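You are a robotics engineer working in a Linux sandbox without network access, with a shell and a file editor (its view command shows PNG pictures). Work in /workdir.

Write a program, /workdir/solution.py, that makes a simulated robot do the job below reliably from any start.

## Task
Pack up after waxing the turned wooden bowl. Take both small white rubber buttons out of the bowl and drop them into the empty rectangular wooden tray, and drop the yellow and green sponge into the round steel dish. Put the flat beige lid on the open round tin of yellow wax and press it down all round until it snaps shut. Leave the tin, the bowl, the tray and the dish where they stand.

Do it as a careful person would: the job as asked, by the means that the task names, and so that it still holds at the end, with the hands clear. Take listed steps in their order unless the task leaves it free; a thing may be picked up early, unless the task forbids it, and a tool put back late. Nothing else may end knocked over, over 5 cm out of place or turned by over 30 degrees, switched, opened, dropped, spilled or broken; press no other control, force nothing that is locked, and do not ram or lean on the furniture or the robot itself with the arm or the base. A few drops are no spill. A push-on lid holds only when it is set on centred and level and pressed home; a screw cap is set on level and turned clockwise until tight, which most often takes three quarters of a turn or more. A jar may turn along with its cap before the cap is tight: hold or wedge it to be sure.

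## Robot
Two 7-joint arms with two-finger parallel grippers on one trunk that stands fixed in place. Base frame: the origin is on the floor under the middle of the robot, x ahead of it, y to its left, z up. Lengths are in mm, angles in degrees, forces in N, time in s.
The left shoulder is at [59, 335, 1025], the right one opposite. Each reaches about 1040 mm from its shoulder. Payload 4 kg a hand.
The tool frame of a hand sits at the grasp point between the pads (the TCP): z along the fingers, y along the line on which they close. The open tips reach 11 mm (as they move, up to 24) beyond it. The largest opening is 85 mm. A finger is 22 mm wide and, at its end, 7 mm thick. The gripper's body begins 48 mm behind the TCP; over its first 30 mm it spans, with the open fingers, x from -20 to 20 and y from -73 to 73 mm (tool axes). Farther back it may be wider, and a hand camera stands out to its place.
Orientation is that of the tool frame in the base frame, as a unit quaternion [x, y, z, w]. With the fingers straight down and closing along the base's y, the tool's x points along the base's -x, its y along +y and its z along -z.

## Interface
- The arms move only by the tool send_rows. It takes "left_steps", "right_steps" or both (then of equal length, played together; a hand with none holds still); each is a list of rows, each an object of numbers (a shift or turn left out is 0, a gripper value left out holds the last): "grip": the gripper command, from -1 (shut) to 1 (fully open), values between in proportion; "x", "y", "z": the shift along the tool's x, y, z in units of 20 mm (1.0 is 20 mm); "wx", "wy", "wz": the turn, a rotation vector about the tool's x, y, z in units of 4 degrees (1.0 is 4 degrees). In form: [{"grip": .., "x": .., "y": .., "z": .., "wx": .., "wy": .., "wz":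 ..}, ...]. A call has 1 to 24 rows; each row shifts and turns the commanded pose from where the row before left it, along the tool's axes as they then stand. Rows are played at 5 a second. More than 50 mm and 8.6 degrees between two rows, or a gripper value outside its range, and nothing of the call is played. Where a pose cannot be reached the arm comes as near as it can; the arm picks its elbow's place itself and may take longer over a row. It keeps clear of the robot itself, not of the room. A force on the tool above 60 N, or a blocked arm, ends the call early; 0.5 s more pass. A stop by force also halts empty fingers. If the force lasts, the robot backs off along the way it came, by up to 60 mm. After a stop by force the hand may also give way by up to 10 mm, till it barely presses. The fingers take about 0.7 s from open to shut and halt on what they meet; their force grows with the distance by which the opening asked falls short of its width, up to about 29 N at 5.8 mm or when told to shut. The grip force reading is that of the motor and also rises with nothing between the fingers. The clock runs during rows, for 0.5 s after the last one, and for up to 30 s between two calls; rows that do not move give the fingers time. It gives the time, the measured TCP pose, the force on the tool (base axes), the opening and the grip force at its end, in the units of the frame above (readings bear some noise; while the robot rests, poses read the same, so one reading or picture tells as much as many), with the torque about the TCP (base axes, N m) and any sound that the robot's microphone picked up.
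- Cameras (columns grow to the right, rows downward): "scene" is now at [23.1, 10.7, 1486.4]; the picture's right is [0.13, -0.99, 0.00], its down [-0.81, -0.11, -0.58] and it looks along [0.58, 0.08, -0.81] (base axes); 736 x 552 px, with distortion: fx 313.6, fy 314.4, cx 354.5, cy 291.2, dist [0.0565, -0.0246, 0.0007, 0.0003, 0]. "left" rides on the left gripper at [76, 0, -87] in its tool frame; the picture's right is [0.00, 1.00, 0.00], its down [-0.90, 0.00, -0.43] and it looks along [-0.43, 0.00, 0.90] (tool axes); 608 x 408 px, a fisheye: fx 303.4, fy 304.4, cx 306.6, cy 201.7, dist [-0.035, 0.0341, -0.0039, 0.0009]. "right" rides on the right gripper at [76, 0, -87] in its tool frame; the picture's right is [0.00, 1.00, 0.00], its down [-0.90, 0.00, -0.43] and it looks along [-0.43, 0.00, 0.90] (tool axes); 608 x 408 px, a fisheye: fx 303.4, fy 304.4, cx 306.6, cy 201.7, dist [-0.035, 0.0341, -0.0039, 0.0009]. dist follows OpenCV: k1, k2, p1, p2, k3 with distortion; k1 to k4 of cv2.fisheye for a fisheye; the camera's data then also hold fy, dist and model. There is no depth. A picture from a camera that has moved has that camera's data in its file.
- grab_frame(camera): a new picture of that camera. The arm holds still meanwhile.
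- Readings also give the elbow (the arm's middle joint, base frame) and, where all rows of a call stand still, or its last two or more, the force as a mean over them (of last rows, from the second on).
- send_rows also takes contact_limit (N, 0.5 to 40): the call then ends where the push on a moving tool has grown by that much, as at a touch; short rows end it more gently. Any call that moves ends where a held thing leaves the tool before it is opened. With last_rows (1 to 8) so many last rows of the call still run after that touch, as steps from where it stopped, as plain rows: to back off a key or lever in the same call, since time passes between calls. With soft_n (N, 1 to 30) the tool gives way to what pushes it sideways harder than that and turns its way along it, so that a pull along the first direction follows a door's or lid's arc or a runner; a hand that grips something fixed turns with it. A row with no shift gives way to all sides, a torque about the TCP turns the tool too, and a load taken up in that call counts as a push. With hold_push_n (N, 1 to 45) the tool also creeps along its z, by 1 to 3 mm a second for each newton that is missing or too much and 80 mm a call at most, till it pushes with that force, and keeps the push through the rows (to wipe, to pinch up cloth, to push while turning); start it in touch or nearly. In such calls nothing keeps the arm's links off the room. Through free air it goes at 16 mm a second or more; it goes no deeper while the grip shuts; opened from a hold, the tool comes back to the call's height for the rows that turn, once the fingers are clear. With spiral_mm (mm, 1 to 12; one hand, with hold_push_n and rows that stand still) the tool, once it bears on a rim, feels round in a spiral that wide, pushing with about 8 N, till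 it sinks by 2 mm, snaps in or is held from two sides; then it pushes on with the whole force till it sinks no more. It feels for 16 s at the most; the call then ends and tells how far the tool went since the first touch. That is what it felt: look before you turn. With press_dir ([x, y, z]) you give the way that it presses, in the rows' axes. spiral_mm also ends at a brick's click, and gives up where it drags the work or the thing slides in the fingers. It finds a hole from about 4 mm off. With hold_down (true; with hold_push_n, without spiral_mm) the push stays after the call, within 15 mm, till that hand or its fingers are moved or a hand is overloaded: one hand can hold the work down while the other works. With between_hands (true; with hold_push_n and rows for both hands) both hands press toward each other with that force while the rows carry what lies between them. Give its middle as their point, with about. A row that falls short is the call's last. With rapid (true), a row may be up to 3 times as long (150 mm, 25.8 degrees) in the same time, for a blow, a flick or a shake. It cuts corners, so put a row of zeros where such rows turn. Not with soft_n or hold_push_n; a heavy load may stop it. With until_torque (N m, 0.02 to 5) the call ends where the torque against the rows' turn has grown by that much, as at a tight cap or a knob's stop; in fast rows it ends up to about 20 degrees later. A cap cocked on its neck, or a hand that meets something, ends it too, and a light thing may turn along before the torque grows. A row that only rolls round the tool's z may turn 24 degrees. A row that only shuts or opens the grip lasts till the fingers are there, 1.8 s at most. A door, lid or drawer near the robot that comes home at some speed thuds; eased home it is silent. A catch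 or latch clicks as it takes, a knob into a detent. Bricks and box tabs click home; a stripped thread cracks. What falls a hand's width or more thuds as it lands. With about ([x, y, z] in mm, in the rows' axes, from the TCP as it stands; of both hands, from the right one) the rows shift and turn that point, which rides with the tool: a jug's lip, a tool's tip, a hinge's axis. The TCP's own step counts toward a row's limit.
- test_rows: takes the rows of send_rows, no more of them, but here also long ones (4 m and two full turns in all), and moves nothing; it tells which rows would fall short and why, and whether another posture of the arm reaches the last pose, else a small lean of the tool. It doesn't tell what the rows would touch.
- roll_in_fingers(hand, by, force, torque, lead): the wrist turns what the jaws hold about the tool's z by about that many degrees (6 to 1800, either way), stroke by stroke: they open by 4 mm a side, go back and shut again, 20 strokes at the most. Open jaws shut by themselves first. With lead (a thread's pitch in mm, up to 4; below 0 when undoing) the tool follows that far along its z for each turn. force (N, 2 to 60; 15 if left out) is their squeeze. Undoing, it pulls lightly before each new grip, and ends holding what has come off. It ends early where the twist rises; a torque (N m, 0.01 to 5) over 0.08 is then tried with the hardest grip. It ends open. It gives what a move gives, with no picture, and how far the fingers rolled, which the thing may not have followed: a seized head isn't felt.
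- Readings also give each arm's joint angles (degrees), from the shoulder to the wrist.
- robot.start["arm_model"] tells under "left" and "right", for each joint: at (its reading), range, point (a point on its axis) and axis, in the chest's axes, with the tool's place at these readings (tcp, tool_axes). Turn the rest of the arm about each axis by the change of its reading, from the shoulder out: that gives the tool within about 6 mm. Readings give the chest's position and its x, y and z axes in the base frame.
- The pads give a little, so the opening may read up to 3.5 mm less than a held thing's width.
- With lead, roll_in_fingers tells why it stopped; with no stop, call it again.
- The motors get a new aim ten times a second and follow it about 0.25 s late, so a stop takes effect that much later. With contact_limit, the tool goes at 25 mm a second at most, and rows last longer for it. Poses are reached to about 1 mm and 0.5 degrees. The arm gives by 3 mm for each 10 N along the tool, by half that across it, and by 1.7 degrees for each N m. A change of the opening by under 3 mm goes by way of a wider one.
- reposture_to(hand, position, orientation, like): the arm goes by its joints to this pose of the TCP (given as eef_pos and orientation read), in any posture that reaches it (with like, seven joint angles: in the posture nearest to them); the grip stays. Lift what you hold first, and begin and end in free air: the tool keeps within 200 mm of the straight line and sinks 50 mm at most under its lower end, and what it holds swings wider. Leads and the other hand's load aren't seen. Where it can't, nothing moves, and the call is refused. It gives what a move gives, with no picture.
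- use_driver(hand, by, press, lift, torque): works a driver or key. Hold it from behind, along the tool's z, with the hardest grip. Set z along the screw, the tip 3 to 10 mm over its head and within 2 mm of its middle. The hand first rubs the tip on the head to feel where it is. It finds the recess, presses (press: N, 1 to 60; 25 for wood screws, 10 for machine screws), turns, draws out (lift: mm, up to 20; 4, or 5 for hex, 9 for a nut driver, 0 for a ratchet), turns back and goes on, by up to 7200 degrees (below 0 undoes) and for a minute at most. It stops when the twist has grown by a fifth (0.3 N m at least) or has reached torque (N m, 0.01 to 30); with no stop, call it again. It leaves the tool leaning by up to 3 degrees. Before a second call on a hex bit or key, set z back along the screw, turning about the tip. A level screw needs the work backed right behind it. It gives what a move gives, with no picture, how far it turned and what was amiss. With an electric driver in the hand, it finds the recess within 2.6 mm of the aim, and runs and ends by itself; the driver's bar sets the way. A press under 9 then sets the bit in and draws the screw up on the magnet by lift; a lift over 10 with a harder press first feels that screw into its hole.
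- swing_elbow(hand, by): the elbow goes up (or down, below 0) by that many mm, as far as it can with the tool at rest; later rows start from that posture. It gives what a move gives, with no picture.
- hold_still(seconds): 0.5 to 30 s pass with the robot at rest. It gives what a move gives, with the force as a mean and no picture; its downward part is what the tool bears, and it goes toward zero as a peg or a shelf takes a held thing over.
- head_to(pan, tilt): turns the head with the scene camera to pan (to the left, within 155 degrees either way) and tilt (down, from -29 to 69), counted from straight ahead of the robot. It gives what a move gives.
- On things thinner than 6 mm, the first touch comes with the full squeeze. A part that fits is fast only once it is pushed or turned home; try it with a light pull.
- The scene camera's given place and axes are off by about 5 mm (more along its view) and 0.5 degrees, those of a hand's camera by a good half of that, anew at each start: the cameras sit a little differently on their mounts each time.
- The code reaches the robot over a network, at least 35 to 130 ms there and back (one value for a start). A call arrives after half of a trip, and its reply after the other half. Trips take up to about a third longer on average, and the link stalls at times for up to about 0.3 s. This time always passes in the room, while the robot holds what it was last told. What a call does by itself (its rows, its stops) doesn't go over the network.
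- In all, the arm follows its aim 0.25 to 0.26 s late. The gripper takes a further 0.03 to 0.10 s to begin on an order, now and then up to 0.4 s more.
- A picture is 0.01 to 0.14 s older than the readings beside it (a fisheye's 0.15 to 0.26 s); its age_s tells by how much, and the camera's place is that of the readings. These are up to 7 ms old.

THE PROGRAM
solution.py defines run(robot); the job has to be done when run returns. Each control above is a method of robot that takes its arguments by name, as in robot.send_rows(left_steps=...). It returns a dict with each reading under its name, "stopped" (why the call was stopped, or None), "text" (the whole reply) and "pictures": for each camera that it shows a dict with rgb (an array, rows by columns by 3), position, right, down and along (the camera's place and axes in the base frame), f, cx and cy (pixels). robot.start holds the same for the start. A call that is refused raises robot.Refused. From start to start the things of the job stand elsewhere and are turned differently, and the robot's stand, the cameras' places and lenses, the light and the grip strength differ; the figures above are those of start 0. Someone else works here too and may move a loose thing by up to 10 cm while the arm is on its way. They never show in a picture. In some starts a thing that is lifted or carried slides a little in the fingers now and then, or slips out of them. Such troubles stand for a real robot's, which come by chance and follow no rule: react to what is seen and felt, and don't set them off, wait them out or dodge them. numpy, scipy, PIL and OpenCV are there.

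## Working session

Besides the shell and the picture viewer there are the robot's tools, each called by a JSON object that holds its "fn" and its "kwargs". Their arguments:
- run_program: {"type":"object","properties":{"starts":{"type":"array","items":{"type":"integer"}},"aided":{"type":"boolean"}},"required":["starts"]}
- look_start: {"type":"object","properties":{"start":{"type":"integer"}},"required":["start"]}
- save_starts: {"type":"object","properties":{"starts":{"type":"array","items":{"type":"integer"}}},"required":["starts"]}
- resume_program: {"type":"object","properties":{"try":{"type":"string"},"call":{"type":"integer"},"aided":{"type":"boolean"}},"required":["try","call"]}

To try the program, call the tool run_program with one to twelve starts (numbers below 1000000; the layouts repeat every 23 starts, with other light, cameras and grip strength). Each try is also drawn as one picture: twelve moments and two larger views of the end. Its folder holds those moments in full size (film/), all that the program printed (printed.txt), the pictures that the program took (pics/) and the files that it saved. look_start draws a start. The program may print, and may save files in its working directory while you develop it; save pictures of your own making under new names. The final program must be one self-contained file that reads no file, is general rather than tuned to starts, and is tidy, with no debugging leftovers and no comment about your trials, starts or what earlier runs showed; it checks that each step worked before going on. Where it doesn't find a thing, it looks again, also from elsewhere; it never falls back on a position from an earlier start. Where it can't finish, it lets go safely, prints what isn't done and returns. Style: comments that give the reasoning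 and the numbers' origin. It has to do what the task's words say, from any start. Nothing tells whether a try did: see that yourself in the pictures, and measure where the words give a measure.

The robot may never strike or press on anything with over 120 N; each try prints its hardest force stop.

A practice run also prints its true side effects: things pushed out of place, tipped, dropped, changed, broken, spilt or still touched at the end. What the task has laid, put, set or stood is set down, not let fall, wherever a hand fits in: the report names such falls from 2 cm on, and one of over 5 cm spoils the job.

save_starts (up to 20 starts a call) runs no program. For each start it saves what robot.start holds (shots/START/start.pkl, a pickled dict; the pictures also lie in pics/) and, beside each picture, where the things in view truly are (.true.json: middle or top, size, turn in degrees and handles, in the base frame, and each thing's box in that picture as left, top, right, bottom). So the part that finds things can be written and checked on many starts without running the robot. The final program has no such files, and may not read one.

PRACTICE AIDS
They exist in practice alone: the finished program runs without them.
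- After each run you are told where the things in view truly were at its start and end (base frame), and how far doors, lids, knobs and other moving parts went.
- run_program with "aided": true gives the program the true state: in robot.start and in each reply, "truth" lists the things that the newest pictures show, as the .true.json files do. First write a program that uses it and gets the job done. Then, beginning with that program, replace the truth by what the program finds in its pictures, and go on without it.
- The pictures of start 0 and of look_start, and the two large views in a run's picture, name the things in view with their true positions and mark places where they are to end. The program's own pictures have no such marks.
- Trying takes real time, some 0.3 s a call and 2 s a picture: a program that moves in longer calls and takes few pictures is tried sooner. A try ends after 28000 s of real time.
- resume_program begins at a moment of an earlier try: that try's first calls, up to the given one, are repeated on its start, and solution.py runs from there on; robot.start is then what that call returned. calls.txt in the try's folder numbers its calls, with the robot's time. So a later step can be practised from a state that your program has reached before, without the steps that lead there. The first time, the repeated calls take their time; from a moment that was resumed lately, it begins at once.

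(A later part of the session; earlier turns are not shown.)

{"fn": "run_program", "kwargs": {"starts": [10,11,12,13,15,17,18,19], "aided": true}}

```text
start 10: the program ran to its end; ended at 383 s after 260 calls; force stops 0; side effects: none; picture: runs/025_start10/film.png
truly, at the start (base frame, mm): tin of beeswax polish middle [675.0, -82.0, 927.0], turned -27.0 degrees; rubber gripping button middle [778.0, 180.0, 874.0], turned -90.0 degrees; button tray middle [603.0, 400.0, 863.0], turned 83.0 degrees; rubber gripping button middle [822.0, 180.0, 874.0], turned -90.0 degrees; waxing sponge middle [800.0, 132.0, 870.0]; steel parts dish middle [882.0, -151.0, 873.0], turned 179.0 degrees; cherry bowl blank middle [680.0, -100.0, 882.0], turned -90.0 degrees; wax tin lid middle [630.0, -290.0, 855.0], turned -90.0 degrees
truly, at the end (base frame, mm): tin of beeswax polish middle [674.0, -85.0, 927.0], turned -27.0 degrees; rubber gripping button middle [600.0, 371.0, 872.0], turned -13.0 degrees; button tray middle [603.0, 401.0, 863.0], turned 83.0 degrees; rubber gripping button middle [609.0, 414.0, 864.0], turned 7.0 degrees; waxing sponge middle [881.0, -146.0, 867.0]; steel parts dish middle [882.0, -151.0, 873.0], turned 179.0 degrees; drilled plywood strip middle [650.0, -550.0, 858.0], turned -90.0 degrees
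truly, parts that move: tool drawer slides from 0 (shut) to 330 (open) mm: 0 at the start, 0 to 0 on the way, 0 at the end; third plywood jaw slides from 0 (shut) to 18 (open) mm: 0 at the start, 0 to 0 on the way, 0 at the end; fourth plywood jaw slides from 0 (shut) to 18 (open) mm: -0 at the start, -0 to -0 on the way, -0 at the end; second plywood jaw slides from 0 (shut) to 18 (open) mm: 0 at the start, 0 to 0 on the way, 0 at the end; first plywood jaw slides from 0 (shut) to 18 (open) mm: 0 at the start, 0 to 0 on the way, 0 at the end; fixings drawer slides from 0 (shut) to 330 (open) mm: 0 at the start, 0 to 0 on the way, 0 at the end; press ram slides from 0 (shut) to 29 (open) mm: 0 at the start, 0 to 0 on the way, 0 at the end; finishing drawer slides from 0 (shut) to 330 (open) mm: 0 at the start, 0 to 0 on the way, 0 at the end

start 11: the program ran to its end; ended at 796 s after 563 calls; force stops 0; side effects: none; picture: runs/025_start11/film.png
truly, at the start (base frame, mm): tin of beeswax polish middle [611.0, -138.0, 927.0], turned 85.0 degrees; rubber gripping button middle [728.0, 130.0, 874.0], turned -90.0 degrees; button tray middle [596.0, 416.0, 863.0], turned 106.0 degrees; rubber gripping button middle [772.0, 130.0, 874.0], turned -90.0 degrees; waxing sponge middle [750.0, 82.0, 870.0]; steel parts dish middle [812.0, -180.0, 873.0], turned 84.0 degrees; cherry bowl blank middle [630.0, -150.0, 882.0], turned -90.0 degrees; wax tin lid middle [580.0, -340.0, 855.0], turned -90.0 degrees; turned cherry bowl middle [750.0, 100.0, 882.0], turned -90.0 degrees
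truly, at the end (base frame, mm): tin of beeswax polish middle [611.0, -138.0, 927.0], turned 85.0 degrees; rubber gripping button middle [605.0, 388.0, 872.0], turned -11.0 degrees; button tray middle [596.0, 416.0, 863.0], turned 106.0 degrees; rubber gripping button middle [597.0, 426.0, 864.0], turned 15.0 degrees; waxing sponge middle [812.0, -183.0, 867.0]; steel parts dish middle [812.0, -180.0, 873.0], turned 84.0 degrees; drilled plywood strip middle [600.0, -600.0, 858.0], turned -90.0 degrees
truly, parts that move: tool drawer slides from 0 (shut) to 330 (open) mm: 0 at the start, 0 to 0 on the way, 0 at the end; third plywood jaw slides from 0 (shut) to 18 (open) mm: 0 at the start, 0 to 0 on the way, 0 at the end; fourth plywood jaw slides from 0 (shut) to 18 (open) mm: -0 at the start, -0 to -0 on the way, -0 at the end; second plywood jaw slides from 0 (shut) to 18 (open) mm: 0 at the start, 0 to 0 on the way, 0 at the end; first plywood jaw slides from 0 (shut) to 18 (open) mm: 0 at the start, 0 to 0 on the way, 0 at the end; fixings drawer slides from 0 (shut) to 330 (open) mm: 0 at the start, 0 to 0 on the way, 0 at the end; drill stop button slides from 0 (shut) to 3 (open) mm: -0 at the start, -0 to -0 on the way, -0 at the end; drill spindle turns from 0 (shut) to 360 (open) degrees: 0 at the start, 0 to 0 on the way, 0 at the end
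Trying again with the lid: the tin is not under the lid.
Trying again with the lid: the tin is not under the lid.
Trying again with the lid: the tin is not under the lid.
Trying again with the lid: the tin is not under the lid.
Trying again with the lid: the tin is not under the lid.
Not done: close the tin (the lid is not on the tin).

start 12: the program ran to its end; ended at 391 s after 288 calls; force stops 0; side effects: none; picture: runs/025_start12/film.png
truly, at the start (base frame, mm): tin of beeswax polish middle [634.0, -201.0, 927.0], turned -138.0 degrees; rubber gripping button middle [728.0, 80.0, 874.0], turned -90.0 degrees; button tray middle [616.0, 362.0, 863.0], turned -82.0 degrees; rubber gripping button middle [772.0, 80.0, 874.0], turned -90.0 degrees; waxing sponge middle [750.0, 32.0, 870.0]; steel parts dish middle [836.0, -154.0, 873.0], turned -1.0 degrees; drilled plywood strip middle [600.0, -650.0, 858.0], turned -90.0 degrees
truly, at the end (base frame, mm): tin of beeswax polish middle [637.0, -202.0, 927.0], turned -139.0 degrees; rubber gripping button middle [619.0, 333.0, 872.0], turned -20.0 degrees; button tray middle [617.0, 362.0, 863.0], turned -82.0 degrees; rubber gripping button middle [613.0, 394.0, 872.0], turned 6.0 degrees; waxing sponge middle [840.0, -152.0, 867.0]; steel parts dish middle [836.0, -154.0, 873.0], turned -1.0 degrees; drilled plywood strip middle [600.0, -650.0, 858.0], turned -90.0 degrees
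truly, parts that move: tool drawer slides from 0 (shut) to 330 (open) mm: 0 at the start, 0 to 0 on the way, 0 at the end; third plywood jaw slides from 0 (shut) to 18 (open) mm: 0 at the start, 0 to 0 on the way, 0 at the end; fourth plywood jaw slides from 0 (shut) to 18 (open) mm: -0 at the start, -0 to -0 on the way, -0 at the end; press ram slides from 0 (shut) to 29 (open) mm: 0 at the start, 0 to 0 on the way, 0 at the end; second plywood jaw slides from 0 (shut) to 18 (open) mm: 0 at the start, 0 to 0 on the way, 0 at the end; fixings drawer slides from 0 (shut) to 330 (open) mm: 0 at the start, 0 to 0 on the way, 0 at the end; drill stop button slides from 0 (shut) to 3 (open) mm: -0 at the start, -0 to -0 on the way, -0 at the end; first plywood jaw slides from 0 (shut) to 18 (open) mm: 0 at the start, 0 to 0 on the way, 0 at the end

start 13: the program ran to its end; ended at 377 s after 248 calls; force stops 0; side effects: none; picture: runs/025_start13/film.png
truly, at the start (base frame, mm): tin of beeswax polish middle [555.0, -150.0, 927.0], turned -90.0 degrees; rubber gripping button middle [678.0, 130.0, 874.0], turned -90.0 degrees; button tray middle [627.0, 354.0, 863.0], turned -104.0 degrees; rubber gripping button middle [722.0, 130.0, 874.0], turned -90.0 degrees; waxing sponge middle [700.0, 82.0, 870.0]; steel parts dish middle [780.0, -170.0, 873.0], turned -90.0 degrees; cherry bowl blank middle [580.0, -150.0, 882.0], turned -90.0 degrees; wax tin lid middle [530.0, -340.0, 855.0], turned -90.0 degrees; turned cherry bowl middle [700.0, 100.0, 882.0], turned -90.0 degrees
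truly, at the end (base frame, mm): tin of beeswax polish middle [560.0, -151.0, 927.0], turned -90.0 degrees; rubber gripping button middle [618.0, 326.0, 872.0], turned -13.0 degrees; button tray middle [627.0, 354.0, 863.0], turned -104.0 degrees; rubber gripping button middle [634.0, 379.0, 872.0], turned 2.0 degrees; waxing sponge middle [786.0, -164.0, 867.0]; steel parts dish middle [780.0, -170.0, 873.0], turned -90.0 degrees; drilled plywood strip middle [550.0, -600.0, 858.0], turned -90.0 degrees
truly, parts that move: tool drawer slides from 0 (shut) to 330 (open) mm: 0 at the start, 0 to 0 on the way, 0 at the end; third plywood jaw slides from 0 (shut) to 18 (open) mm: 0 at the start, 0 to 0 on the way, 0 at the end; fourth plywood jaw slides from 0 (shut) to 18 (open) mm: -0 at the start, -0 to -0 on the way, -0 at the end; second plywood jaw slides from 0 (shut) to 18 (open) mm: 0 at the start, 0 to 0 on the way, 0 at the end; fixings drawer slides from 0 (shut) to 330 (open) mm: 0 at the start, 0 to 0 on the way, 0 at the end; drill stop button slides from 0 (shut) to 3 (open) mm: -0 at the start, -0 to -0 on the way, -0 at the end; drill table slides from 0 (shut) to 32 (open) mm: 0 at the start, 0 to 0 on the way, 0 at the end; drill spindle turns from 0 (shut) to 360 (open) degrees: 0 at the start, 0 to 0 on the way, 0 at the end

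start 15: the program ran to its end; ended at 348 s after 242 calls; force stops 0; side effects: none; picture: runs/025_start15/film.png
truly, at the start (base frame, mm): tin of beeswax polish middle [643.0, -189.0, 927.0], turned -22.0 degrees; rubber gripping button middle [728.0, 80.0, 874.0], turned -90.0 degrees; button tray middle [556.0, 371.0, 863.0], turned 45.0 degrees; rubber gripping button middle [772.0, 80.0, 874.0], turned -90.0 degrees; waxing sponge middle [750.0, 32.0, 870.0]; steel parts dish middle [823.0, -231.0, 873.0], turned 14.0 degrees; drilled plywood strip middle [600.0, -650.0, 858.0], turned -90.0 degrees
truly, at the end (base frame, mm): tin of beeswax polish middle [642.0, -188.0, 927.0], turned -21.0 degrees; rubber gripping button middle [604.0, 375.0, 864.0], turned -124.0 degrees; button tray middle [556.0, 371.0, 863.0], turned 45.0 degrees; rubber gripping button middle [537.0, 331.0, 864.0], turned 3.0 degrees; waxing sponge middle [824.0, -227.0, 867.0]; steel parts dish middle [823.0, -231.0, 873.0], turned 14.0 degrees; drilled plywood strip middle [600.0, -650.0, 858.0], turned -90.0 degrees
truly, parts that move: tool drawer slides from 0 (shut) to 330 (open) mm: 0 at the start, 0 to 0 on the way, 0 at the end; third plywood jaw slides from 0 (shut) to 18 (open) mm: 0 at the start, 0 to 0 on the way, 0 at the end; fourth plywood jaw slides from 0 (shut) to 18 (open) mm: -0 at the start, -0 to -0 on the way, -0 at the end; press ram slides from 0 (shut) to 29 (open) mm: 0 at the start, 0 to 0 on the way, 0 at the end; second plywood jaw slides from 0 (shut) to 18 (open) mm: 0 at the start, 0 to 0 on the way, 0 at the end; first plywood jaw slides from 0 (shut) to 18 (open) mm: 0 at the start, 0 to 0 on the way, 0 at the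 end; fixings drawer slides from 0 (shut) to 330 (open) mm: 0 at the start, 0 to 0 on the way, 0 at the end; slotted anvil plate turns from 0 (shut) to 270 (open) degrees: 0 at the start, 0 to 0 on the way, 0 at the end
Trying again with the button: a move ended early: stopped in row 13 (left hand): the held thing left the tool; the commanded pose is now the measured one.

start 17: the program ran to its end; ended at 387 s after 263 calls; force stops 0; side effects: none; picture: runs/025_start17/film.png
truly, at the start (base frame, mm): tin of beeswax polish middle [684.0, -179.0, 927.0], turned -156.0 degrees; rubber gripping button middle [778.0, 80.0, 874.0], turned -90.0 degrees; button tray middle [609.0, 329.0, 863.0], turned -93.0 degrees; rubber gripping button middle [822.0, 80.0, 874.0], turned -90.0 degrees; waxing sponge middle [800.0, 32.0, 870.0]; steel parts dish middle [871.0, -207.0, 873.0], turned 179.0 degrees
truly, at the end (base frame, mm): tin of beeswax polish middle [676.0, -183.0, 927.0], turned -156.0 degrees; rubber gripping button middle [608.0, 297.0, 872.0], turned -24.0 degrees; button tray middle [609.0, 329.0, 863.0], turned -93.0 degrees; rubber gripping button middle [610.0, 378.0, 864.0], turned -171.0 degrees; waxing sponge middle [862.0, -160.0, 867.0]; steel parts dish middle [867.0, -188.0, 873.0], turned 176.0 degrees; drilled plywood strip middle [650.0, -650.0, 858.0], turned -90.0 degrees
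truly, parts that move: tool drawer slides from 0 (shut) to 330 (open) mm: 0 at the start, 0 to 0 on the way, 0 at the end; third plywood jaw slides from 0 (shut) to 18 (open) mm: 0 at the start, 0 to 0 on the way, 0 at the end; fourth plywood jaw slides from 0 (shut) to 18 (open) mm: -0 at the start, -0 to -0 on the way, -0 at the end; second plywood jaw slides from 0 (shut) to 18 (open) mm: 0 at the start, 0 to 0 on the way, 0 at the end; fixings drawer slides from 0 (shut) to 330 (open) mm: 0 at the start, 0 to 0 on the way, 0 at the end; first plywood jaw slides from 0 (shut) to 18 (open) mm: 0 at the start, 0 to 0 on the way, 0 at the end; press ram slides from 0 (shut) to 29 (open) mm: 0 at the start, 0 to 0 on the way, 0 at the end; slotted anvil plate turns from 0 (shut) to 270 (open) degrees: 0 at the start, 0 to 0 on the way, 0 at the end

start 18: the program ran to its end; ended at 356 s after 234 calls; force stops 0; side effects: none; picture: runs/025_start18/film.png
truly, at the start (base frame, mm): tin of beeswax polish middle [645.0, -151.0, 927.0], turned 65.0 degrees; rubber gripping button middle [728.0, 130.0, 874.0], turned -90.0 degrees; button tray middle [643.0, 482.0, 863.0], turned 144.0 degrees; rubber gripping button middle [772.0, 130.0, 874.0], turned -90.0 degrees; waxing sponge middle [750.0, 82.0, 870.0]; steel parts dish middle [818.0, -188.0, 873.0], turned 8.0 degrees; drilled plywood strip middle [600.0, -600.0, 858.0], turned -90.0 degrees
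truly, at the end (base frame, mm): tin of beeswax polish middle [643.0, -150.0, 927.0], turned 64.0 degrees; rubber gripping button middle [668.0, 465.0, 872.0], turned -4.0 degrees; button tray middle [643.0, 482.0, 863.0], turned 144.0 degrees; rubber gripping button middle [620.0, 502.0, 872.0], turned 11.0 degrees; waxing sponge middle [823.0, -190.0, 867.0]; steel parts dish middle [818.0, -188.0, 873.0], turned 8.0 degrees; drilled plywood strip middle [600.0, -600.0, 858.0], turned -90.0 degrees
truly, parts that move: tool drawer slides from 0 (shut) to 330 (open) mm: 0 at the start, 0 to 0 on the way, 0 at the end; third plywood jaw slides from 0 (shut) to 18 (open) mm: 0 at the start, 0 to 0 on the way, 0 at the end; fourth plywood jaw slides from 0 (shut) to 18 (open) mm: -0 at the start, -0 to -0 on the way, -0 at the end; press ram slides from 0 (shut) to 29 (open) mm: 0 at the start, 0 to 0 on the way, 0 at the end; second plywood jaw slides from 0 (shut) to 18 (open) mm: 0 at the start, 0 to 0 on the way, 0 at the end; first plywood jaw slides from 0 (shut) to 18 (open) mm: 0 at the start, 0 to 0 on the way, 0 at the end; fixings drawer slides from 0 (shut) to 330 (open) mm: 0 at the start, 0 to 0 on the way, 0 at the end; drill stop button slides from 0 (shut) to 3 (open) mm: -0 at the start, -0 to -0 on the way, -0 at the end

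start 19: the program ran to its end; ended at 349 s after 238 calls; force stops 0; side effects: none; picture: runs/025_start19/film.png
truly, at the start (base frame, mm): tin of beeswax polish middle [603.0, -205.0, 927.0], turned 12.0 degrees; rubber gripping button middle [678.0, 80.0, 874.0], turned -90.0 degrees; button tray middle [622.0, 301.0, 863.0], turned 175.0 degrees; rubber gripping button middle [722.0, 80.0, 874.0], turned -90.0 degrees; waxing sponge middle [700.0, 32.0, 870.0]; steel parts dish middle [783.0, -206.0, 873.0], turned 103.0 degrees; cherry bowl blank middle [580.0, -200.0, 882.0], turned -90.0 degrees; turned cherry bowl middle [700.0, 50.0, 882.0], turned -90.0 degrees
truly, at the end (base frame, mm): tin of beeswax polish middle [603.0, -203.0, 927.0], turned 12.0 degrees; rubber gripping button middle [652.0, 299.0, 872.0], turned -20.0 degrees; button tray middle [622.0, 301.0, 863.0], turned 175.0 degrees; rubber gripping button middle [593.0, 306.0, 872.0], turned -2.0 degrees; waxing sponge middle [785.0, -205.0, 867.0]; steel parts dish middle [783.0, -206.0, 873.0], turned 103.0 degrees; drilled plywood strip middle [550.0, -650.0, 858.0], turned -90.0 degrees
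truly, parts that move: tool drawer slides from 0 (shut) to 330 (open) mm: 0 at the start, 0 to 0 on the way, 0 at the end; third plywood jaw slides from 0 (shut) to 18 (open) mm: 0 at the start, 0 to 0 on the way, 0 at the end; fourth plywood jaw slides from 0 (shut) to 18 (open) mm: -0 at the start, -0 to -0 on the way, -0 at the end; press ram slides from 0 (shut) to 29 (open) mm: 0 at the start, 0 to 0 on the way, 0 at the end; second plywood jaw slides from 0 (shut) to 18 (open) mm: 0 at the start, 0 to 0 on the way, 0 at the end; fixings drawer slides from 0 (shut) to 330 (open) mm: 0 at the start, 0 to 0 on the way, 0 at the end; drill table slides from 0 (shut) to 32 (open) mm: 0 at the start, 0 to 0 on the way, 0 at the end; first plywood jaw slides from 0 (shut) to 18 (open) mm: 0 at the start, 0 to 0 on the way, 0 at the end
```

```bash
cd /workdir; grep -E "PRINT|STOP|NOTE|MOVED|elbow|bias" runs/025*/log.txt | grep -v "MOVED wax tin lid.*102" | sed 's/.log.txt//' | cut -c10-200
```

```text
start10:[245#168] bias -1.96 [-0.4  0.9  0. ]
start10:[321#225] NOTE 225 heard: snap
start10:[326#227] NOTE 227 right hand out of reach, approached as far as the arm can: row 3 (row 3: joint 4 at its end (1 is at the shoulder); short by 5.0 mm and 0.0 degrees)
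start11:[257#166] bias -0.79 [-0.3  0.6  0. ]
start11:[306#208] PRINT Trying again with the lid: the tin is not under the lid.
start11:[365#245] bias -0.87 [0.2 0.4 0. ]
start11:[414#287] PRINT Trying again with the lid: the tin is not under the lid.
start11:[477#326] bias -1.12 [-0.2  0.2  0. ]
start11:[528#371] PRINT Trying again with the lid: the tin is not under the lid.
start11:[592#411] bias -0.69 [-0.2  0.7  0. ]
start11:[646#459] PRINT Trying again with the lid: the tin is not under the lid.
start11:[708#498] bias -0.71 [-0.3  0.9  0. ]
start11:[762#546] PRINT Trying again with the lid: the tin is not under the lid.
start11:[791#561] PRINT Not done: close the tin (the lid is not on the tin).
start12:[233#161] bias 0.04 [-0.2  0.9  0. ]
start12:[280#206] MOVED wax tin lid [ 658. -287. 1018.] -> [ 636. -204. 1018.] since 276.2 hands [145, 44]
start12:[290#218] STOP 218 stopped in row 2 (right hand): the held thing left the tool; the commanded pose is now the measured one
start12:[333#252] MOVED tin of beeswax polish [ 634. -197.  927.] -> [ 636. -201.  927.] since 317.1 hands [894, 76]
start12:[337#254] NOTE 254 heard: snap
start13:[255#167] bias -1.84 [-0.5  0.7  0. ]
start13:[317#212] MOVED tin of beeswax polish [ 554. -150.  927.] -> [ 557. -154.  927.] since 301.4 hands [827, 76]
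start13:[322#214] NOTE 214 heard: snap
start13:[372#246] MOVED tin of beeswax polish [ 557. -154.  927.] -> [ 560. -151.  927.] since 316.8 hands [831, 78]
start13:[372#246] MOVED wax tin lid [ 557. -154.  937.] -> [ 560. -151.  936.] since 316.8 hands [829, 71]
start15:[72#40] STOP 40 stopped in row 13 (left hand): the held thing left the tool; the commanded pose is now the measured one
start15:[74#41] PRINT Trying again with the button: a move ended early: stopped in row 13 (left hand): the held thing left the tool; the commanded pose is now the measured one.
start15:[240#166] bias -1.71 [-0.2  0.4  0. ]
start15:[294#208] NOTE 208 heard: snap
start17:[211#138] MOVED steel parts dish [ 871. -207.  873.] -> [ 867. -188.  873.] since 198.0 hands [1021, 170]
start17:[251#167] bias -1.67 [-0.4  0.5  0. ]
start17:[325#227] MOVED tin of beeswax polish [ 681. -178.  927.] -> [ 684. -181.  927.] since 310.9 hands [894, 73]
start17:[330#229] NOTE 229 heard: snap
start17:[382#261] MOVED tin of beeswax polish [ 684. -181.  927.] -> [ 676. -183.  927.] since 325.1 hands [898, 76]
start17:[382#261] MOVED wax tin lid [ 684. -181.  937.] -> [ 676. -183.  936.] since 325.1 hands [896, 69]
start18:[247#161] bias -0.98 [-0.5  0.6  0. ]
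start18:[300#200] NOTE 200 heard: snap
start19:[244#165] bias -1.39 [-0.2  0.5  0. ]
start19:[296#204] NOTE 204 heard: snap
```

```bash
cd /workdir; ls; wc -l src/*.py; cat src/a_head.py src/b_vision.py
```

```text
dev
mk.sh
pics
runs
shots
solution.py
src
start0
view
   99 src/a_head.py
  340 src/b_vision.py
  152 src/c_motion.py
  120 src/d_plan.py
  117 src/e_bench.py
  149 src/f_small.py
  279 src/g_lid.py
   32 src/z_run.py
 1288 total
"""Pack up after waxing the bowl: buttons to the tray, sponge to the dish, lid on the tin.

The head camera finds the things roughly; the hand cameras measure each one again just before it
is used, as things may be moved meanwhile. The lid is wider than a gripper opens, so it is carried
between both hands. Lengths are in mm, angles in degrees, forces in N, all in the base frame.
"""
import re
from dataclasses import dataclass

import cv2
import numpy as np
from scipy import ndimage
from scipy.optimize import least_squares
from scipy.spatial.transform import Rotation

# ---- The robot (from its description and its arm model) ----
HANDS = ("left", "right")
SHOULDER = {"left": np.array([59.0, 335.0, 1025.0]), "right": np.array([59.0, -335.0, 1025.0])}
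WRIST_TO_TCP = 310.0
WRIST_REACH = 716.0      # upper arm 421 + forearm 314, less what keeps the elbow bent by 25 degrees
CAMERA_AT = np.array([76.0, 0.0, -87.0])
CAMERA_PITCH = 25.5      # a hand camera looks this far inward of the tool's z
FINGER_HALF_WIDTH, FINGER_END = 11.0, 7.0
FULL_OPENING = 85.0

# ---- The bench and the things on it (measured sizes; heights are above the floor) ----
BENCH_Z = 850.0
WORK_AREA = (400.0, 1020.0, -620.0, 760.0)   # x and y limits of what the two arms can reach
BOWL_RADIUS, BOWL_RIM_Z = 101.0, BENCH_Z + 63
BOWL_INSIDE = ([45, 60, 70, 77, 85, 93], BENCH_Z + np.array([7, 12, 18, 24, 39, 63]))   # radii, heights
DISH_RADIUS, DISH_RIM_Z = 75.0, BENCH_Z + 45
DISH_INSIDE = ([45, 57, 67, 71], BENCH_Z + np.array([4, 6, 35, 45]))
TRAY_SIZE, TRAY_WALL, TRAY_RIM_Z, TRAY_FLOOR_Z = (170.0, 110.0), 8.0, BENCH_Z + 26, BENCH_Z + 5
BLANK_RADIUS, BLANK_TOP_Z = 80.0, BENCH_Z + 65   # the wooden block under the tin
TIN_TOP_Z = BLANK_TOP_Z + 23
WAX_RADIUS, WAX_Z = 43.6, TIN_TOP_Z + 1
LID_RADIUS, LID_HEIGHT = 47.0, 10.0
LID_ON_Z = TIN_TOP_Z + 4     # the lid's top once its skirt has slipped over the tin's neck
BUTTON_WIDTH, BUTTON_HEIGHT = 19.0, 34.0
SPONGE_SIZE = (54.0, 40.0, 26.0)
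TRAVEL_Z = TIN_TOP_Z + 62   # a TCP this high clears everything in the work area, with its load
SWING_Z = TRAVEL_Z + 50     # a move by the joints may sink by 50 mm

UP = np.array([0.0, 0.0, 1.0])


class Trouble(Exception):
    """A step cannot be completed."""


# ================================ Geometry ================================

def heading(degrees):
    """The level unit vector with this bearing."""
    angle = np.radians(degrees)
    return np.stack([np.cos(angle), np.sin(angle), np.zeros_like(angle)], -1)


def bearing(vector):
    return float(np.degrees(np.arctan2(vector[1], vector[0])))


def wrap(degrees, period=360.0):
    return (degrees + period / 2) % period - period / 2


def turn(rotation_vector):
    return Rotation.from_rotvec(rotation_vector, degrees=True).as_matrix()


def at_height(point, z):
    return np.array([point[0], point[1], z])


def apart(a, b):
    """Distance as seen from above."""
    return float(np.hypot(a[0] - b[0], a[1] - b[1]))


def attitude(spin, lean=(0.0, 0.0, 0.0)):
    """Tool axes: fingers down, camera toward the bearing `spin`, then the tips swung out along
    the level vector `lean`, whose length is the angle."""
    upright = np.column_stack([heading(spin), heading(spin - 90), -UP])
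    return turn(np.cross(lean, UP)) @ upright


def spin_and_lean(axes):
    lean = np.degrees(np.arccos(np.clip(-axes[2, 2], -1, 1))) * heading(bearing(axes[:, 2]))
    return bearing(turn(np.cross(UP, lean)) @ axes[:, 0]), lean


def tip_reach(opening):
    """How far the fingertips stand beyond the TCP; measured by touching the bench."""
    return float(np.interp(opening, [0, 20, 30, 50, 70, 85], [23.8, 23.9, 23.4, 20.8, 16.2, 10.8]))


def reach_to_spare(hand, position, axes):
    return WRIST_REACH - np.linalg.norm(position - WRIST_TO_TCP * axes[..., 2] - SHOULDER[hand], axis=-1)


# ================================ Seeing ================================

@dataclass
class Spot:
    """Where a thing was seen: the middle of its top and the bearing of its long side. The small
    things also get their length, width and height as they lie."""
    at: np.ndarray
    yaw: float = 0.0
    size: tuple = ()


class View:
    """One picture with its camera model. `mount` corrects the camera's stated place: a shift
    and a turn, both in the camera's own axes."""

    def __init__(self, picture, mount=np.zeros(6), grey=None):
        self.picture = picture
        self.rgb = np.asarray(picture["rgb"], np.float32)
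        self.correct(mount)
        self.grey = self.bench_colour(grey)

    def correct(self, mount):
        stated = np.column_stack([self.picture[k] for k in ("right", "down", "along")])
        self.eye = np.asarray(self.picture["position"], float) + stated @ mount[:3]
        self.axes = stated @ turn(mount[3:])

    def pixels(self, points):
        p, k = self.picture, self.picture["dist"]
        x, y, z = np.moveaxis((np.asarray(points, float) - self.eye) @ self.axes, -1, 0)
        if p["model"] == "fisheye":
            r = np.hypot(x, y) + 1e-9
            angle = np.minimum(np.arctan2(r, z), 1.4)
            scale = angle * np.polyval([k[3], k[2], k[1], k[0], 1], angle ** 2) / r
            u, v = x * scale, y * scale
        else:
            x, y = x / np.maximum(z, 1.0), y / np.maximum(z, 1.0)
            r2 = np.minimum(x * x + y * y, 2.5)     # the polynomial folds back outside the picture
            scale = np.polyval([k[4], k[1], k[0], 1], r2)
            u = x * scale + 2 * k[2] * x * y + k[3] * (r2 + 2 * x * x)
            v = y * scale + k[2] * (r2 + 2 * y * y) + 2 * k[3] * x * y
        return np.stack([p["cx"] + p["f"] * u, p["cy"] + p["fy"] * v], -1)

    def on_level(self, pixels, z):
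        """The points at height z that these pixels show."""
        p = self.picture
        matrix = np.array([[p["f"], 0, p["cx"]], [0, p["fy"], p["cy"]], [0, 0, 1.0]])
        undo = cv2.fisheye.undistortPoints if p["model"] == "fisheye" else cv2.undistortPoints
        flat = undo(np.asarray(pixels, float).reshape(-1, 1, 2), matrix, np.asarray(p["dist"], float))
        rays = np.column_stack([flat[:, 0], np.ones(len(flat))]) @ self.axes.T
        return self.eye + rays * ((z - self.eye[2]) / rays[:, 2])[:, None]

    def sample(self, points):
        """The colours seen toward a 2D array of points; black outside the picture."""
        uv = self.pixels(points).astype(np.float32)
        return cv2.remap(self.rgb, uv[..., 0], uv[..., 1], cv2.INTER_LINEAR)

    def bench_colour(self, earlier):
        """The grey bench top is the white balance: it is the commonest nearly neutral colour.
        Where little of it shows, the same camera's earlier value serves."""
        colours = self.sample(level_grid(WORK_AREA, BENCH_Z, 5.0)).reshape(-1, 3)
        colours = colours[(colours.min(1) > 55) & (colours.max(1) < 235)]
        tints = np.log(colours[:, :2] / colours[:, 1:])
        bins = np.arange(-0.2, 0.21, 0.02)
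        counts = ndimage.gaussian_filter(np.histogram2d(*tints.T, bins=bins)[0], 1.0)
        commonest = bins[list(np.unravel_index(counts.argmax(), counts.shape))] + 0.01
        bench = colours[np.linalg.norm(tints - commonest, axis=1) < 0.05]
        if len(bench) >= 1000:
            return np.median(bench, axis=0)
        return np.full(3, 140.0) if earlier is None else earlier


def level_grid(area, z, step):
    x, y = np.meshgrid(np.arange(area[0], area[1], step), np.arange(area[2], area[3], step), indexing="ij")
    return np.stack([x, y, np.full_like(x, z)], -1)


class Tints:
    """Materials at some points of a view, told apart by log colour ratios against the bench.
    Measured (red/green, green/blue): cherry wood 0.35, 0.42; wax 0.17, 0.7; lid and tray 0.09,
    0.32; scouring side of the sponge -0.5, 0.38; steel and white rubber about 0, 0.1. The black
    fingers have a log brightness under -1."""

    def __init__(self, view, points):
        self.points = points
        colour = view.sample(points)
        r, g, b = np.moveaxis(np.log((colour + 1) / view.grey), -1, 0)
        r = np.where(colour[..., 0] > 247, np.maximum(r, g + 0.05), r)      # red is the first to be clipped
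        self.red, self.yellow, self.light = red, yellow, light = r - g, g - b, g
        self.lit = light > -1.0
        self.wood = self.lit & (red > 0.22) & (yellow > 0.22) & (yellow < red + 0.3)
        # A lamp's sheen makes the wax both brighter and paler.
        sheen = (light > 0.3) | (colour[..., 1] > 240)
        self.wax = (light > -0.3) & (red > -0.02) & (red < 0.28) & (yellow > np.where(sheen, 0.24, 0.45))
        self.beige = (light > -0.7) & (red > -0.02) & (red < 0.19) & (yellow > 0.19) & (yellow < 0.5)
        self.green = (light > -1.4) & (red < -0.25) & (yellow > 0.15)
        self.foam = self.lit & (red > -0.05) & (red < 0.32) & (yellow > red + 0.45)
        self.neutral = self.lit & (red > -0.15) & (red < 0.15) & (yellow > -0.15) & (yellow < 0.24)
        self.bench = (light > -0.7) & (abs(red) < 0.07) & (abs(yellow) < 0.09)


def top_view(view, z, near=None, span=240.0, step=2.0):
    """The picture laid flat at height z: round `near`, or over the whole work area."""
    area = WORK_AREA if near is None else (near[0] - span, near[0] + span, near[1] - span, near[1] + span)
    return Tints(view, level_grid(area, z, step))


def offsets(radius, step=2.0):
    line = np.arange(-np.ceil(radius / step), np.ceil(radius / step) + 1) * step
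    return np.meshgrid(line, line, indexing="ij")


def share(values, shape):
    """At every cell, the mean of `values` under `shape` laid there."""
    kernel = shape.astype(np.float32) / shape.sum()
    return cv2.filter2D(values.astype(np.float32), -1, kernel, borderType=cv2.BORDER_CONSTANT)


def best_cell(flat, scores, enough, yaw=0.0):
    cell = np.unravel_index(scores.argmax(), scores.shape)
    return Spot(flat.points[cell].copy(), yaw) if scores[cell] >= enough else None


def round_patch(material, inner, radius, unwanted=None):
    """Scores a ring of the material, from `inner` to `radius`, with nothing unwanted (by default,
    more of the same) just outside."""
    r = np.hypot(*offsets(radius + 14))
    return (share(material, (r >= inner) & (r <= radius))
            - share(material if unwanted is None else unwanted, (r > radius) & (r <= radius + 14)))


def find_bowl(view, near=None):
    flat = top_view(view, BOWL_RIM_Z, near)
    return best_cell(flat, round_patch(flat.wood, 0.8 * BOWL_RADIUS, BOWL_RADIUS), 0.55)


def find_tin(view, near=None):
    """A disc of wax with the wood of its block showing round it."""
    flat = top_view(view, WAX_Z, near)
    r = np.hypot(*offsets(WAX_RADIUS + 24))
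    on_wood = share(flat.wood, (r > WAX_RADIUS + 4) & (r < WAX_RADIUS + 24)) > 0.2
    return best_cell(flat, round_patch(flat.wax, 0, WAX_RADIUS) * on_wood, 0.65)


def find_blank(view, near):
    flat = top_view(view, BLANK_TOP_Z, near, 150.0)
    return best_cell(flat, round_patch(flat.wood | flat.wax, 0.7 * BLANK_RADIUS, BLANK_RADIUS), 0.55)


def find_lid(view, near=None, on_tin=False):
    """The lid shines, so its tint runs from the tray's to the wax's. Until it is on the tin, a
    disc with wood round it is the wax."""
    flat = top_view(view, LID_ON_Z if on_tin else BENCH_Z + LID_HEIGHT, near)
    brass = flat.beige | flat.wax
    unwanted = brass if on_tin else brass | flat.wood
    return best_cell(flat, round_patch(brass, 0.6 * LID_RADIUS, LID_RADIUS, unwanted), 0.65)


def find_tray(view, near=None):
    flat = top_view(view, TRAY_RIM_Z, near)
    x, y = offsets(np.hypot(*TRAY_SIZE) / 2 + 16)
    best = None
    for yaw in np.arange(0.0, 180.0, 4.0):
        c, s, _ = heading(yaw)
        outside = np.maximum(abs(c * x + s * y) - TRAY_SIZE[0] / 2, abs(c * y - s * x) - TRAY_SIZE[1] / 2)
        scores = (share(flat.beige, (outside <= 0) & (outside > -24))
                  - share(flat.beige, (outside > 0) & (outside <= 12)))
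        if best is None or scores.max() > best[0].max():
            best = scores, yaw
    return best_cell(flat, best[0], 0.52, best[1])


def find_dish(view, near=None):
    """Steel has the bench's colour, so the dish is known by its outline: edges that run along a
    circle of its size, with a colourless wall inside them that is darker than the bench."""
    flat = top_view(view, DISH_RIM_Z, near)
    gx, gy = (ndimage.gaussian_filter(flat.light, 0.8, order=order) for order in ((1, 0), (0, 1)))
    strength = gx ** 2 + gy ** 2 + 0.015 ** 2       # weaker slopes than this are grain
    x, y = offsets(DISH_RADIUS + 2)
    r = np.hypot(x, y) + 1e-6
    rim = (abs(r - DISH_RADIUS) <= 2.0).astype(np.float32)
    rim /= rim.sum()
    outline = sum(cv2.filter2D((g / strength).astype(np.float32), -1, (rim * n / r ** 2).astype(np.float32))
                  for g, n in ((gx * gx - gy * gy, x * x - y * y), (2 * gx * gy, 2 * x * y)))
    wall = share(flat.neutral & (flat.light < -0.12), (r > DISH_RADIUS - 16) & (r < DISH_RADIUS - 3))
    return best_cell(flat, outline * (wall > 0.4), 0.5)


FINDERS = {"bowl": find_bowl, "tin": find_tin, "lid": find_lid, "tray": find_tray, "dish": find_dish}


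# A level disc is given by its visible radius and the mix of red, green and blue that sets it off
# best: the wax from the tin's white rim, the lid from both the bench and the wood.
WAX_DISC, LID_DISC = (WAX_RADIUS, (0.0, 1.0, -1.0)), (45.75, (-1.0, 2.0, -1.0))


def rim_pixels(view, centre, disc, slack):
    """Pixels on the outline of a disc. Along spokes, the outline is where the disc's tint falls
    off fastest; spokes that meet a dark finger are left out."""
    radius, mix = disc
    radii = np.arange(radius - slack - 3, radius + slack + 3, 0.2)
    spokes = centre + heading(np.arange(0.0, 360.0, 2.0))[:, None] * radii[None, :, None]
    colour = view.sample(spokes) / view.grey
    tint = colour @ mix
    fall = -ndimage.gaussian_filter1d(tint, 2.5, axis=1, order=1)
    index, edge = np.arange(len(spokes)), 15 + fall[:, 15:-15].argmax(1)
    inside, outside = tint[index, edge - 12], tint[index, edge + 12]
    good = (inside > 0.1) & (outside < 0.7 * inside) & (colour[index, edge + 12, 1] > 0.27)
    return view.pixels(spokes[index, edge][good])


def fit_disc(view, guess, disc):
    """The middle of a level disc at a known height, to a fraction of a pixel. None if under a
    third of its outline shows."""
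    centre = np.array(guess, float)
    for slack in (7.0, 3.0):
        pixels = rim_pixels(view, centre, disc, slack)
        if len(pixels) < 60:
            return None
        points = view.on_level(pixels, centre[2])[:, :2]
        fit = least_squares(lambda x: np.linalg.norm(points - x[:2], axis=1) - x[2], [*centre[:2], disc[0]],
                            loss="cauchy", f_scale=0.3)
        centre = at_height(fit.x, centre[2])
    return centre if np.median(abs(fit.fun)) < 0.6 else None


def fit_lid(view, guess):
    """From close by, the lid's outline gives its height and its slant too. Returns the middle of
    its top and a level vector that points uphill, whose length is the slope; or None."""
    pose = np.array([*guess, 0.0, 0.0])
    for slack, levelling in ((8.0, 30.0), (5.0, 3.0), (4.0, 0.0)):     # the slant is let go by stages
        pixels = rim_pixels(view, pose[:3], LID_DISC, slack)
        if len(pixels) < 60:
            return None
        rays = view.on_level(pixels, pose[2]) - view.eye

        def misfit(x):
            normal = UP - at_height(x[3:], 0.0)
            points = view.eye + rays * ((x[:3] - view.eye) @ normal / (rays @ normal))[:, None]
            return np.r_[np.linalg.norm(points - x[:3], axis=1) - LID_DISC[0], levelling * x[3:]]

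        fit = least_squares(misfit, pose, loss="soft_l1" if levelling else "cauchy", f_scale=0.2,
                            x_scale=[1, 1, 1, 0.02, 0.02])
        pose = fit.x
    return (pose[:3], at_height(pose[3:], 0.0)) if np.median(abs(fit.fun)) < 0.4 else None


def fit_mount(views, centres):
    """A hand camera's true mounting from several views of the wax disc: only the right one makes
    all outlines meet in one circle. Its stated error (3 mm, 0.3 degrees) is a weak prior.
    Gives the mounting and how far the outlines still disagree."""
    outlines = [rim_pixels(view, centre, WAX_DISC, 3.0) for view, centre in zip(views, centres)]

    def misfit(x):
        errors = []
        for view, pixels in zip(views, outlines):
            view.correct(x[:6])
            errors.append(np.linalg.norm(view.on_level(pixels, WAX_Z)[:, :2] - x[6:8], axis=1) - x[8])
        return np.concatenate(errors + [x[:3] / 6, x[3:6] / 0.6])

    fit = least_squares(misfit, np.r_[np.zeros(6), np.mean(centres, axis=0)[:2], WAX_RADIUS],
                        loss="soft_l1", f_scale=0.5)
    return fit.x[:6], at_height(fit.x[6:8], WAX_Z), float(np.sqrt(np.mean(fit.fun[:-6] ** 2)))


def patches(flat, mask, least, most):
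    """The connected parts of a mask with an area between two bounds, each as its points."""
    cell = (flat.points[1, 0, 0] - flat.points[0, 0, 0]) ** 2
    labels, count = ndimage.label(mask)
    areas = np.bincount(labels.ravel(), minlength=count + 1) * cell
    return [flat.points[labels == k] for k in range(1, count + 1) if least <= areas[k] <= most]


def oblong(points):
    """Middle, length, width and bearing of the smallest rectangle round some level points."""
    middle, (a, b), angle = cv2.minAreaRect(points[:, :2].astype(np.float32))
    return at_height(middle, points[0, 2]), max(a, b), min(a, b), angle if a >= b else angle + 90



def find_sponge(view, near, floor_z, span=110.0):
    """The sponge shows green from above, unless it has tumbled and shows its yellow foam."""
    flat = top_view(view, floor_z + SPONGE_SIZE[2], near, span, 1.0)
    for mask in (flat.green, flat.green | flat.foam):
        for points in patches(flat, ndimage.binary_opening(mask, iterations=2), 800, 3400):
            middle, length, width, yaw = oblong(points)
            size = min(((SPONGE_SIZE[a], SPONGE_SIZE[b], SPONGE_SIZE[3 - a - b]) for a, b in ((0, 1), (0, 2), (1, 2))),
                       key=lambda s: np.hypot(s[0] - length, s[1] - width))
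            if np.hypot(size[0] - length, size[1] - width) < 12:
                return [Spot(view.on_level(view.pixels(middle), floor_z + size[2])[0], yaw, size)]
    return []


def morph(image, operation, radius):
    disc = np.hypot(*offsets(radius, 1.0)) <= radius
    return cv2.morphologyEx(image.astype(np.float32), operation, disc.astype(np.uint8))


def button_patches(flat):
    """On wood a button is a spot less yellow than everything round it. On the grey bench it is
    a spot of bright rubber and glinting steel with plain bench round most of it."""
    pale = flat.lit & (abs(flat.red) < 0.2) & (flat.yellow > -0.2) & (flat.yellow < 0.3)
    glint = ndimage.gaussian_gradient_magnitude(flat.light, 0.8) > 0.06
    on_wood = pale & (morph(flat.yellow, cv2.MORPH_BLACKHAT, 22) > 0.15)
    on_bench = pale & (glint | (morph(flat.light, cv2.MORPH_TOPHAT, 14) > 0.15) & (flat.light > 0.05))
    for mask in (on_wood, on_bench):
        labels, count = ndimage.label(morph(morph(mask, cv2.MORPH_CLOSE, 3), cv2.MORPH_OPEN, 4))
        for patch in (labels == k for k in range(1, count + 1)):
            if not 170 < patch.sum() < 1100:
                continue
            away = ndimage.distance_transform_edt(~patch)
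            ring = (away > 3) & (away < 9)
            if mask is on_wood:
                stands_out = np.mean(flat.yellow[ring] > np.median(flat.yellow[patch]) + 0.12) > 0.85
            else:
                shine = np.percentile(flat.light[patch], 75)
                duller = flat.light[ring] < shine - 0.1
                plain = (flat.bench & ~glint & (flat.light > -0.45))[ring]
                stands_out = shine > 0.05 and np.mean(plain & duller) > 0.5 and np.mean(pale[ring] & ~duller) < 0.1
            if stands_out:
                yield flat.points[patch]


def find_buttons(view, near, floor_z, span=110.0):
    """From above, a standing button is round; a lying one shows 27 mm of rubber and head, and
    a thin stud. A patch too large for one button is two that touch."""
    found = []
    for patch in button_patches(top_view(view, floor_z + BUTTON_WIDTH / 2, near, span, 1.0)):
        along = (patch - patch.mean(0)) @ heading(oblong(patch)[3])
        for points in ([patch] if len(patch) < 620 else [patch[along < 0], patch[along >= 0]]):
            spread, directions = np.linalg.eigh(np.cov(points[:, :2].T))
            width, length = 3.75 * np.sqrt(spread)      # between a disc's 4 and a rectangle's 3.46
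            if not (11 < width < 25 and length < 40):
                continue
            size = (BUTTON_WIDTH, BUTTON_WIDTH, BUTTON_HEIGHT)
            size, seen_at = (size[::-1], 0.5) if length > 1.27 * width else (size, 0.7)
            middle = view.on_level(view.pixels(points.mean(0)), floor_z + seen_at * size[2])[0]
            found.append(Spot(at_height(middle, floor_z + size[2]), bearing(directions[:, 1]), size))
            found[-1].dbg = (round(length), round(width), len(points))
    return found
```

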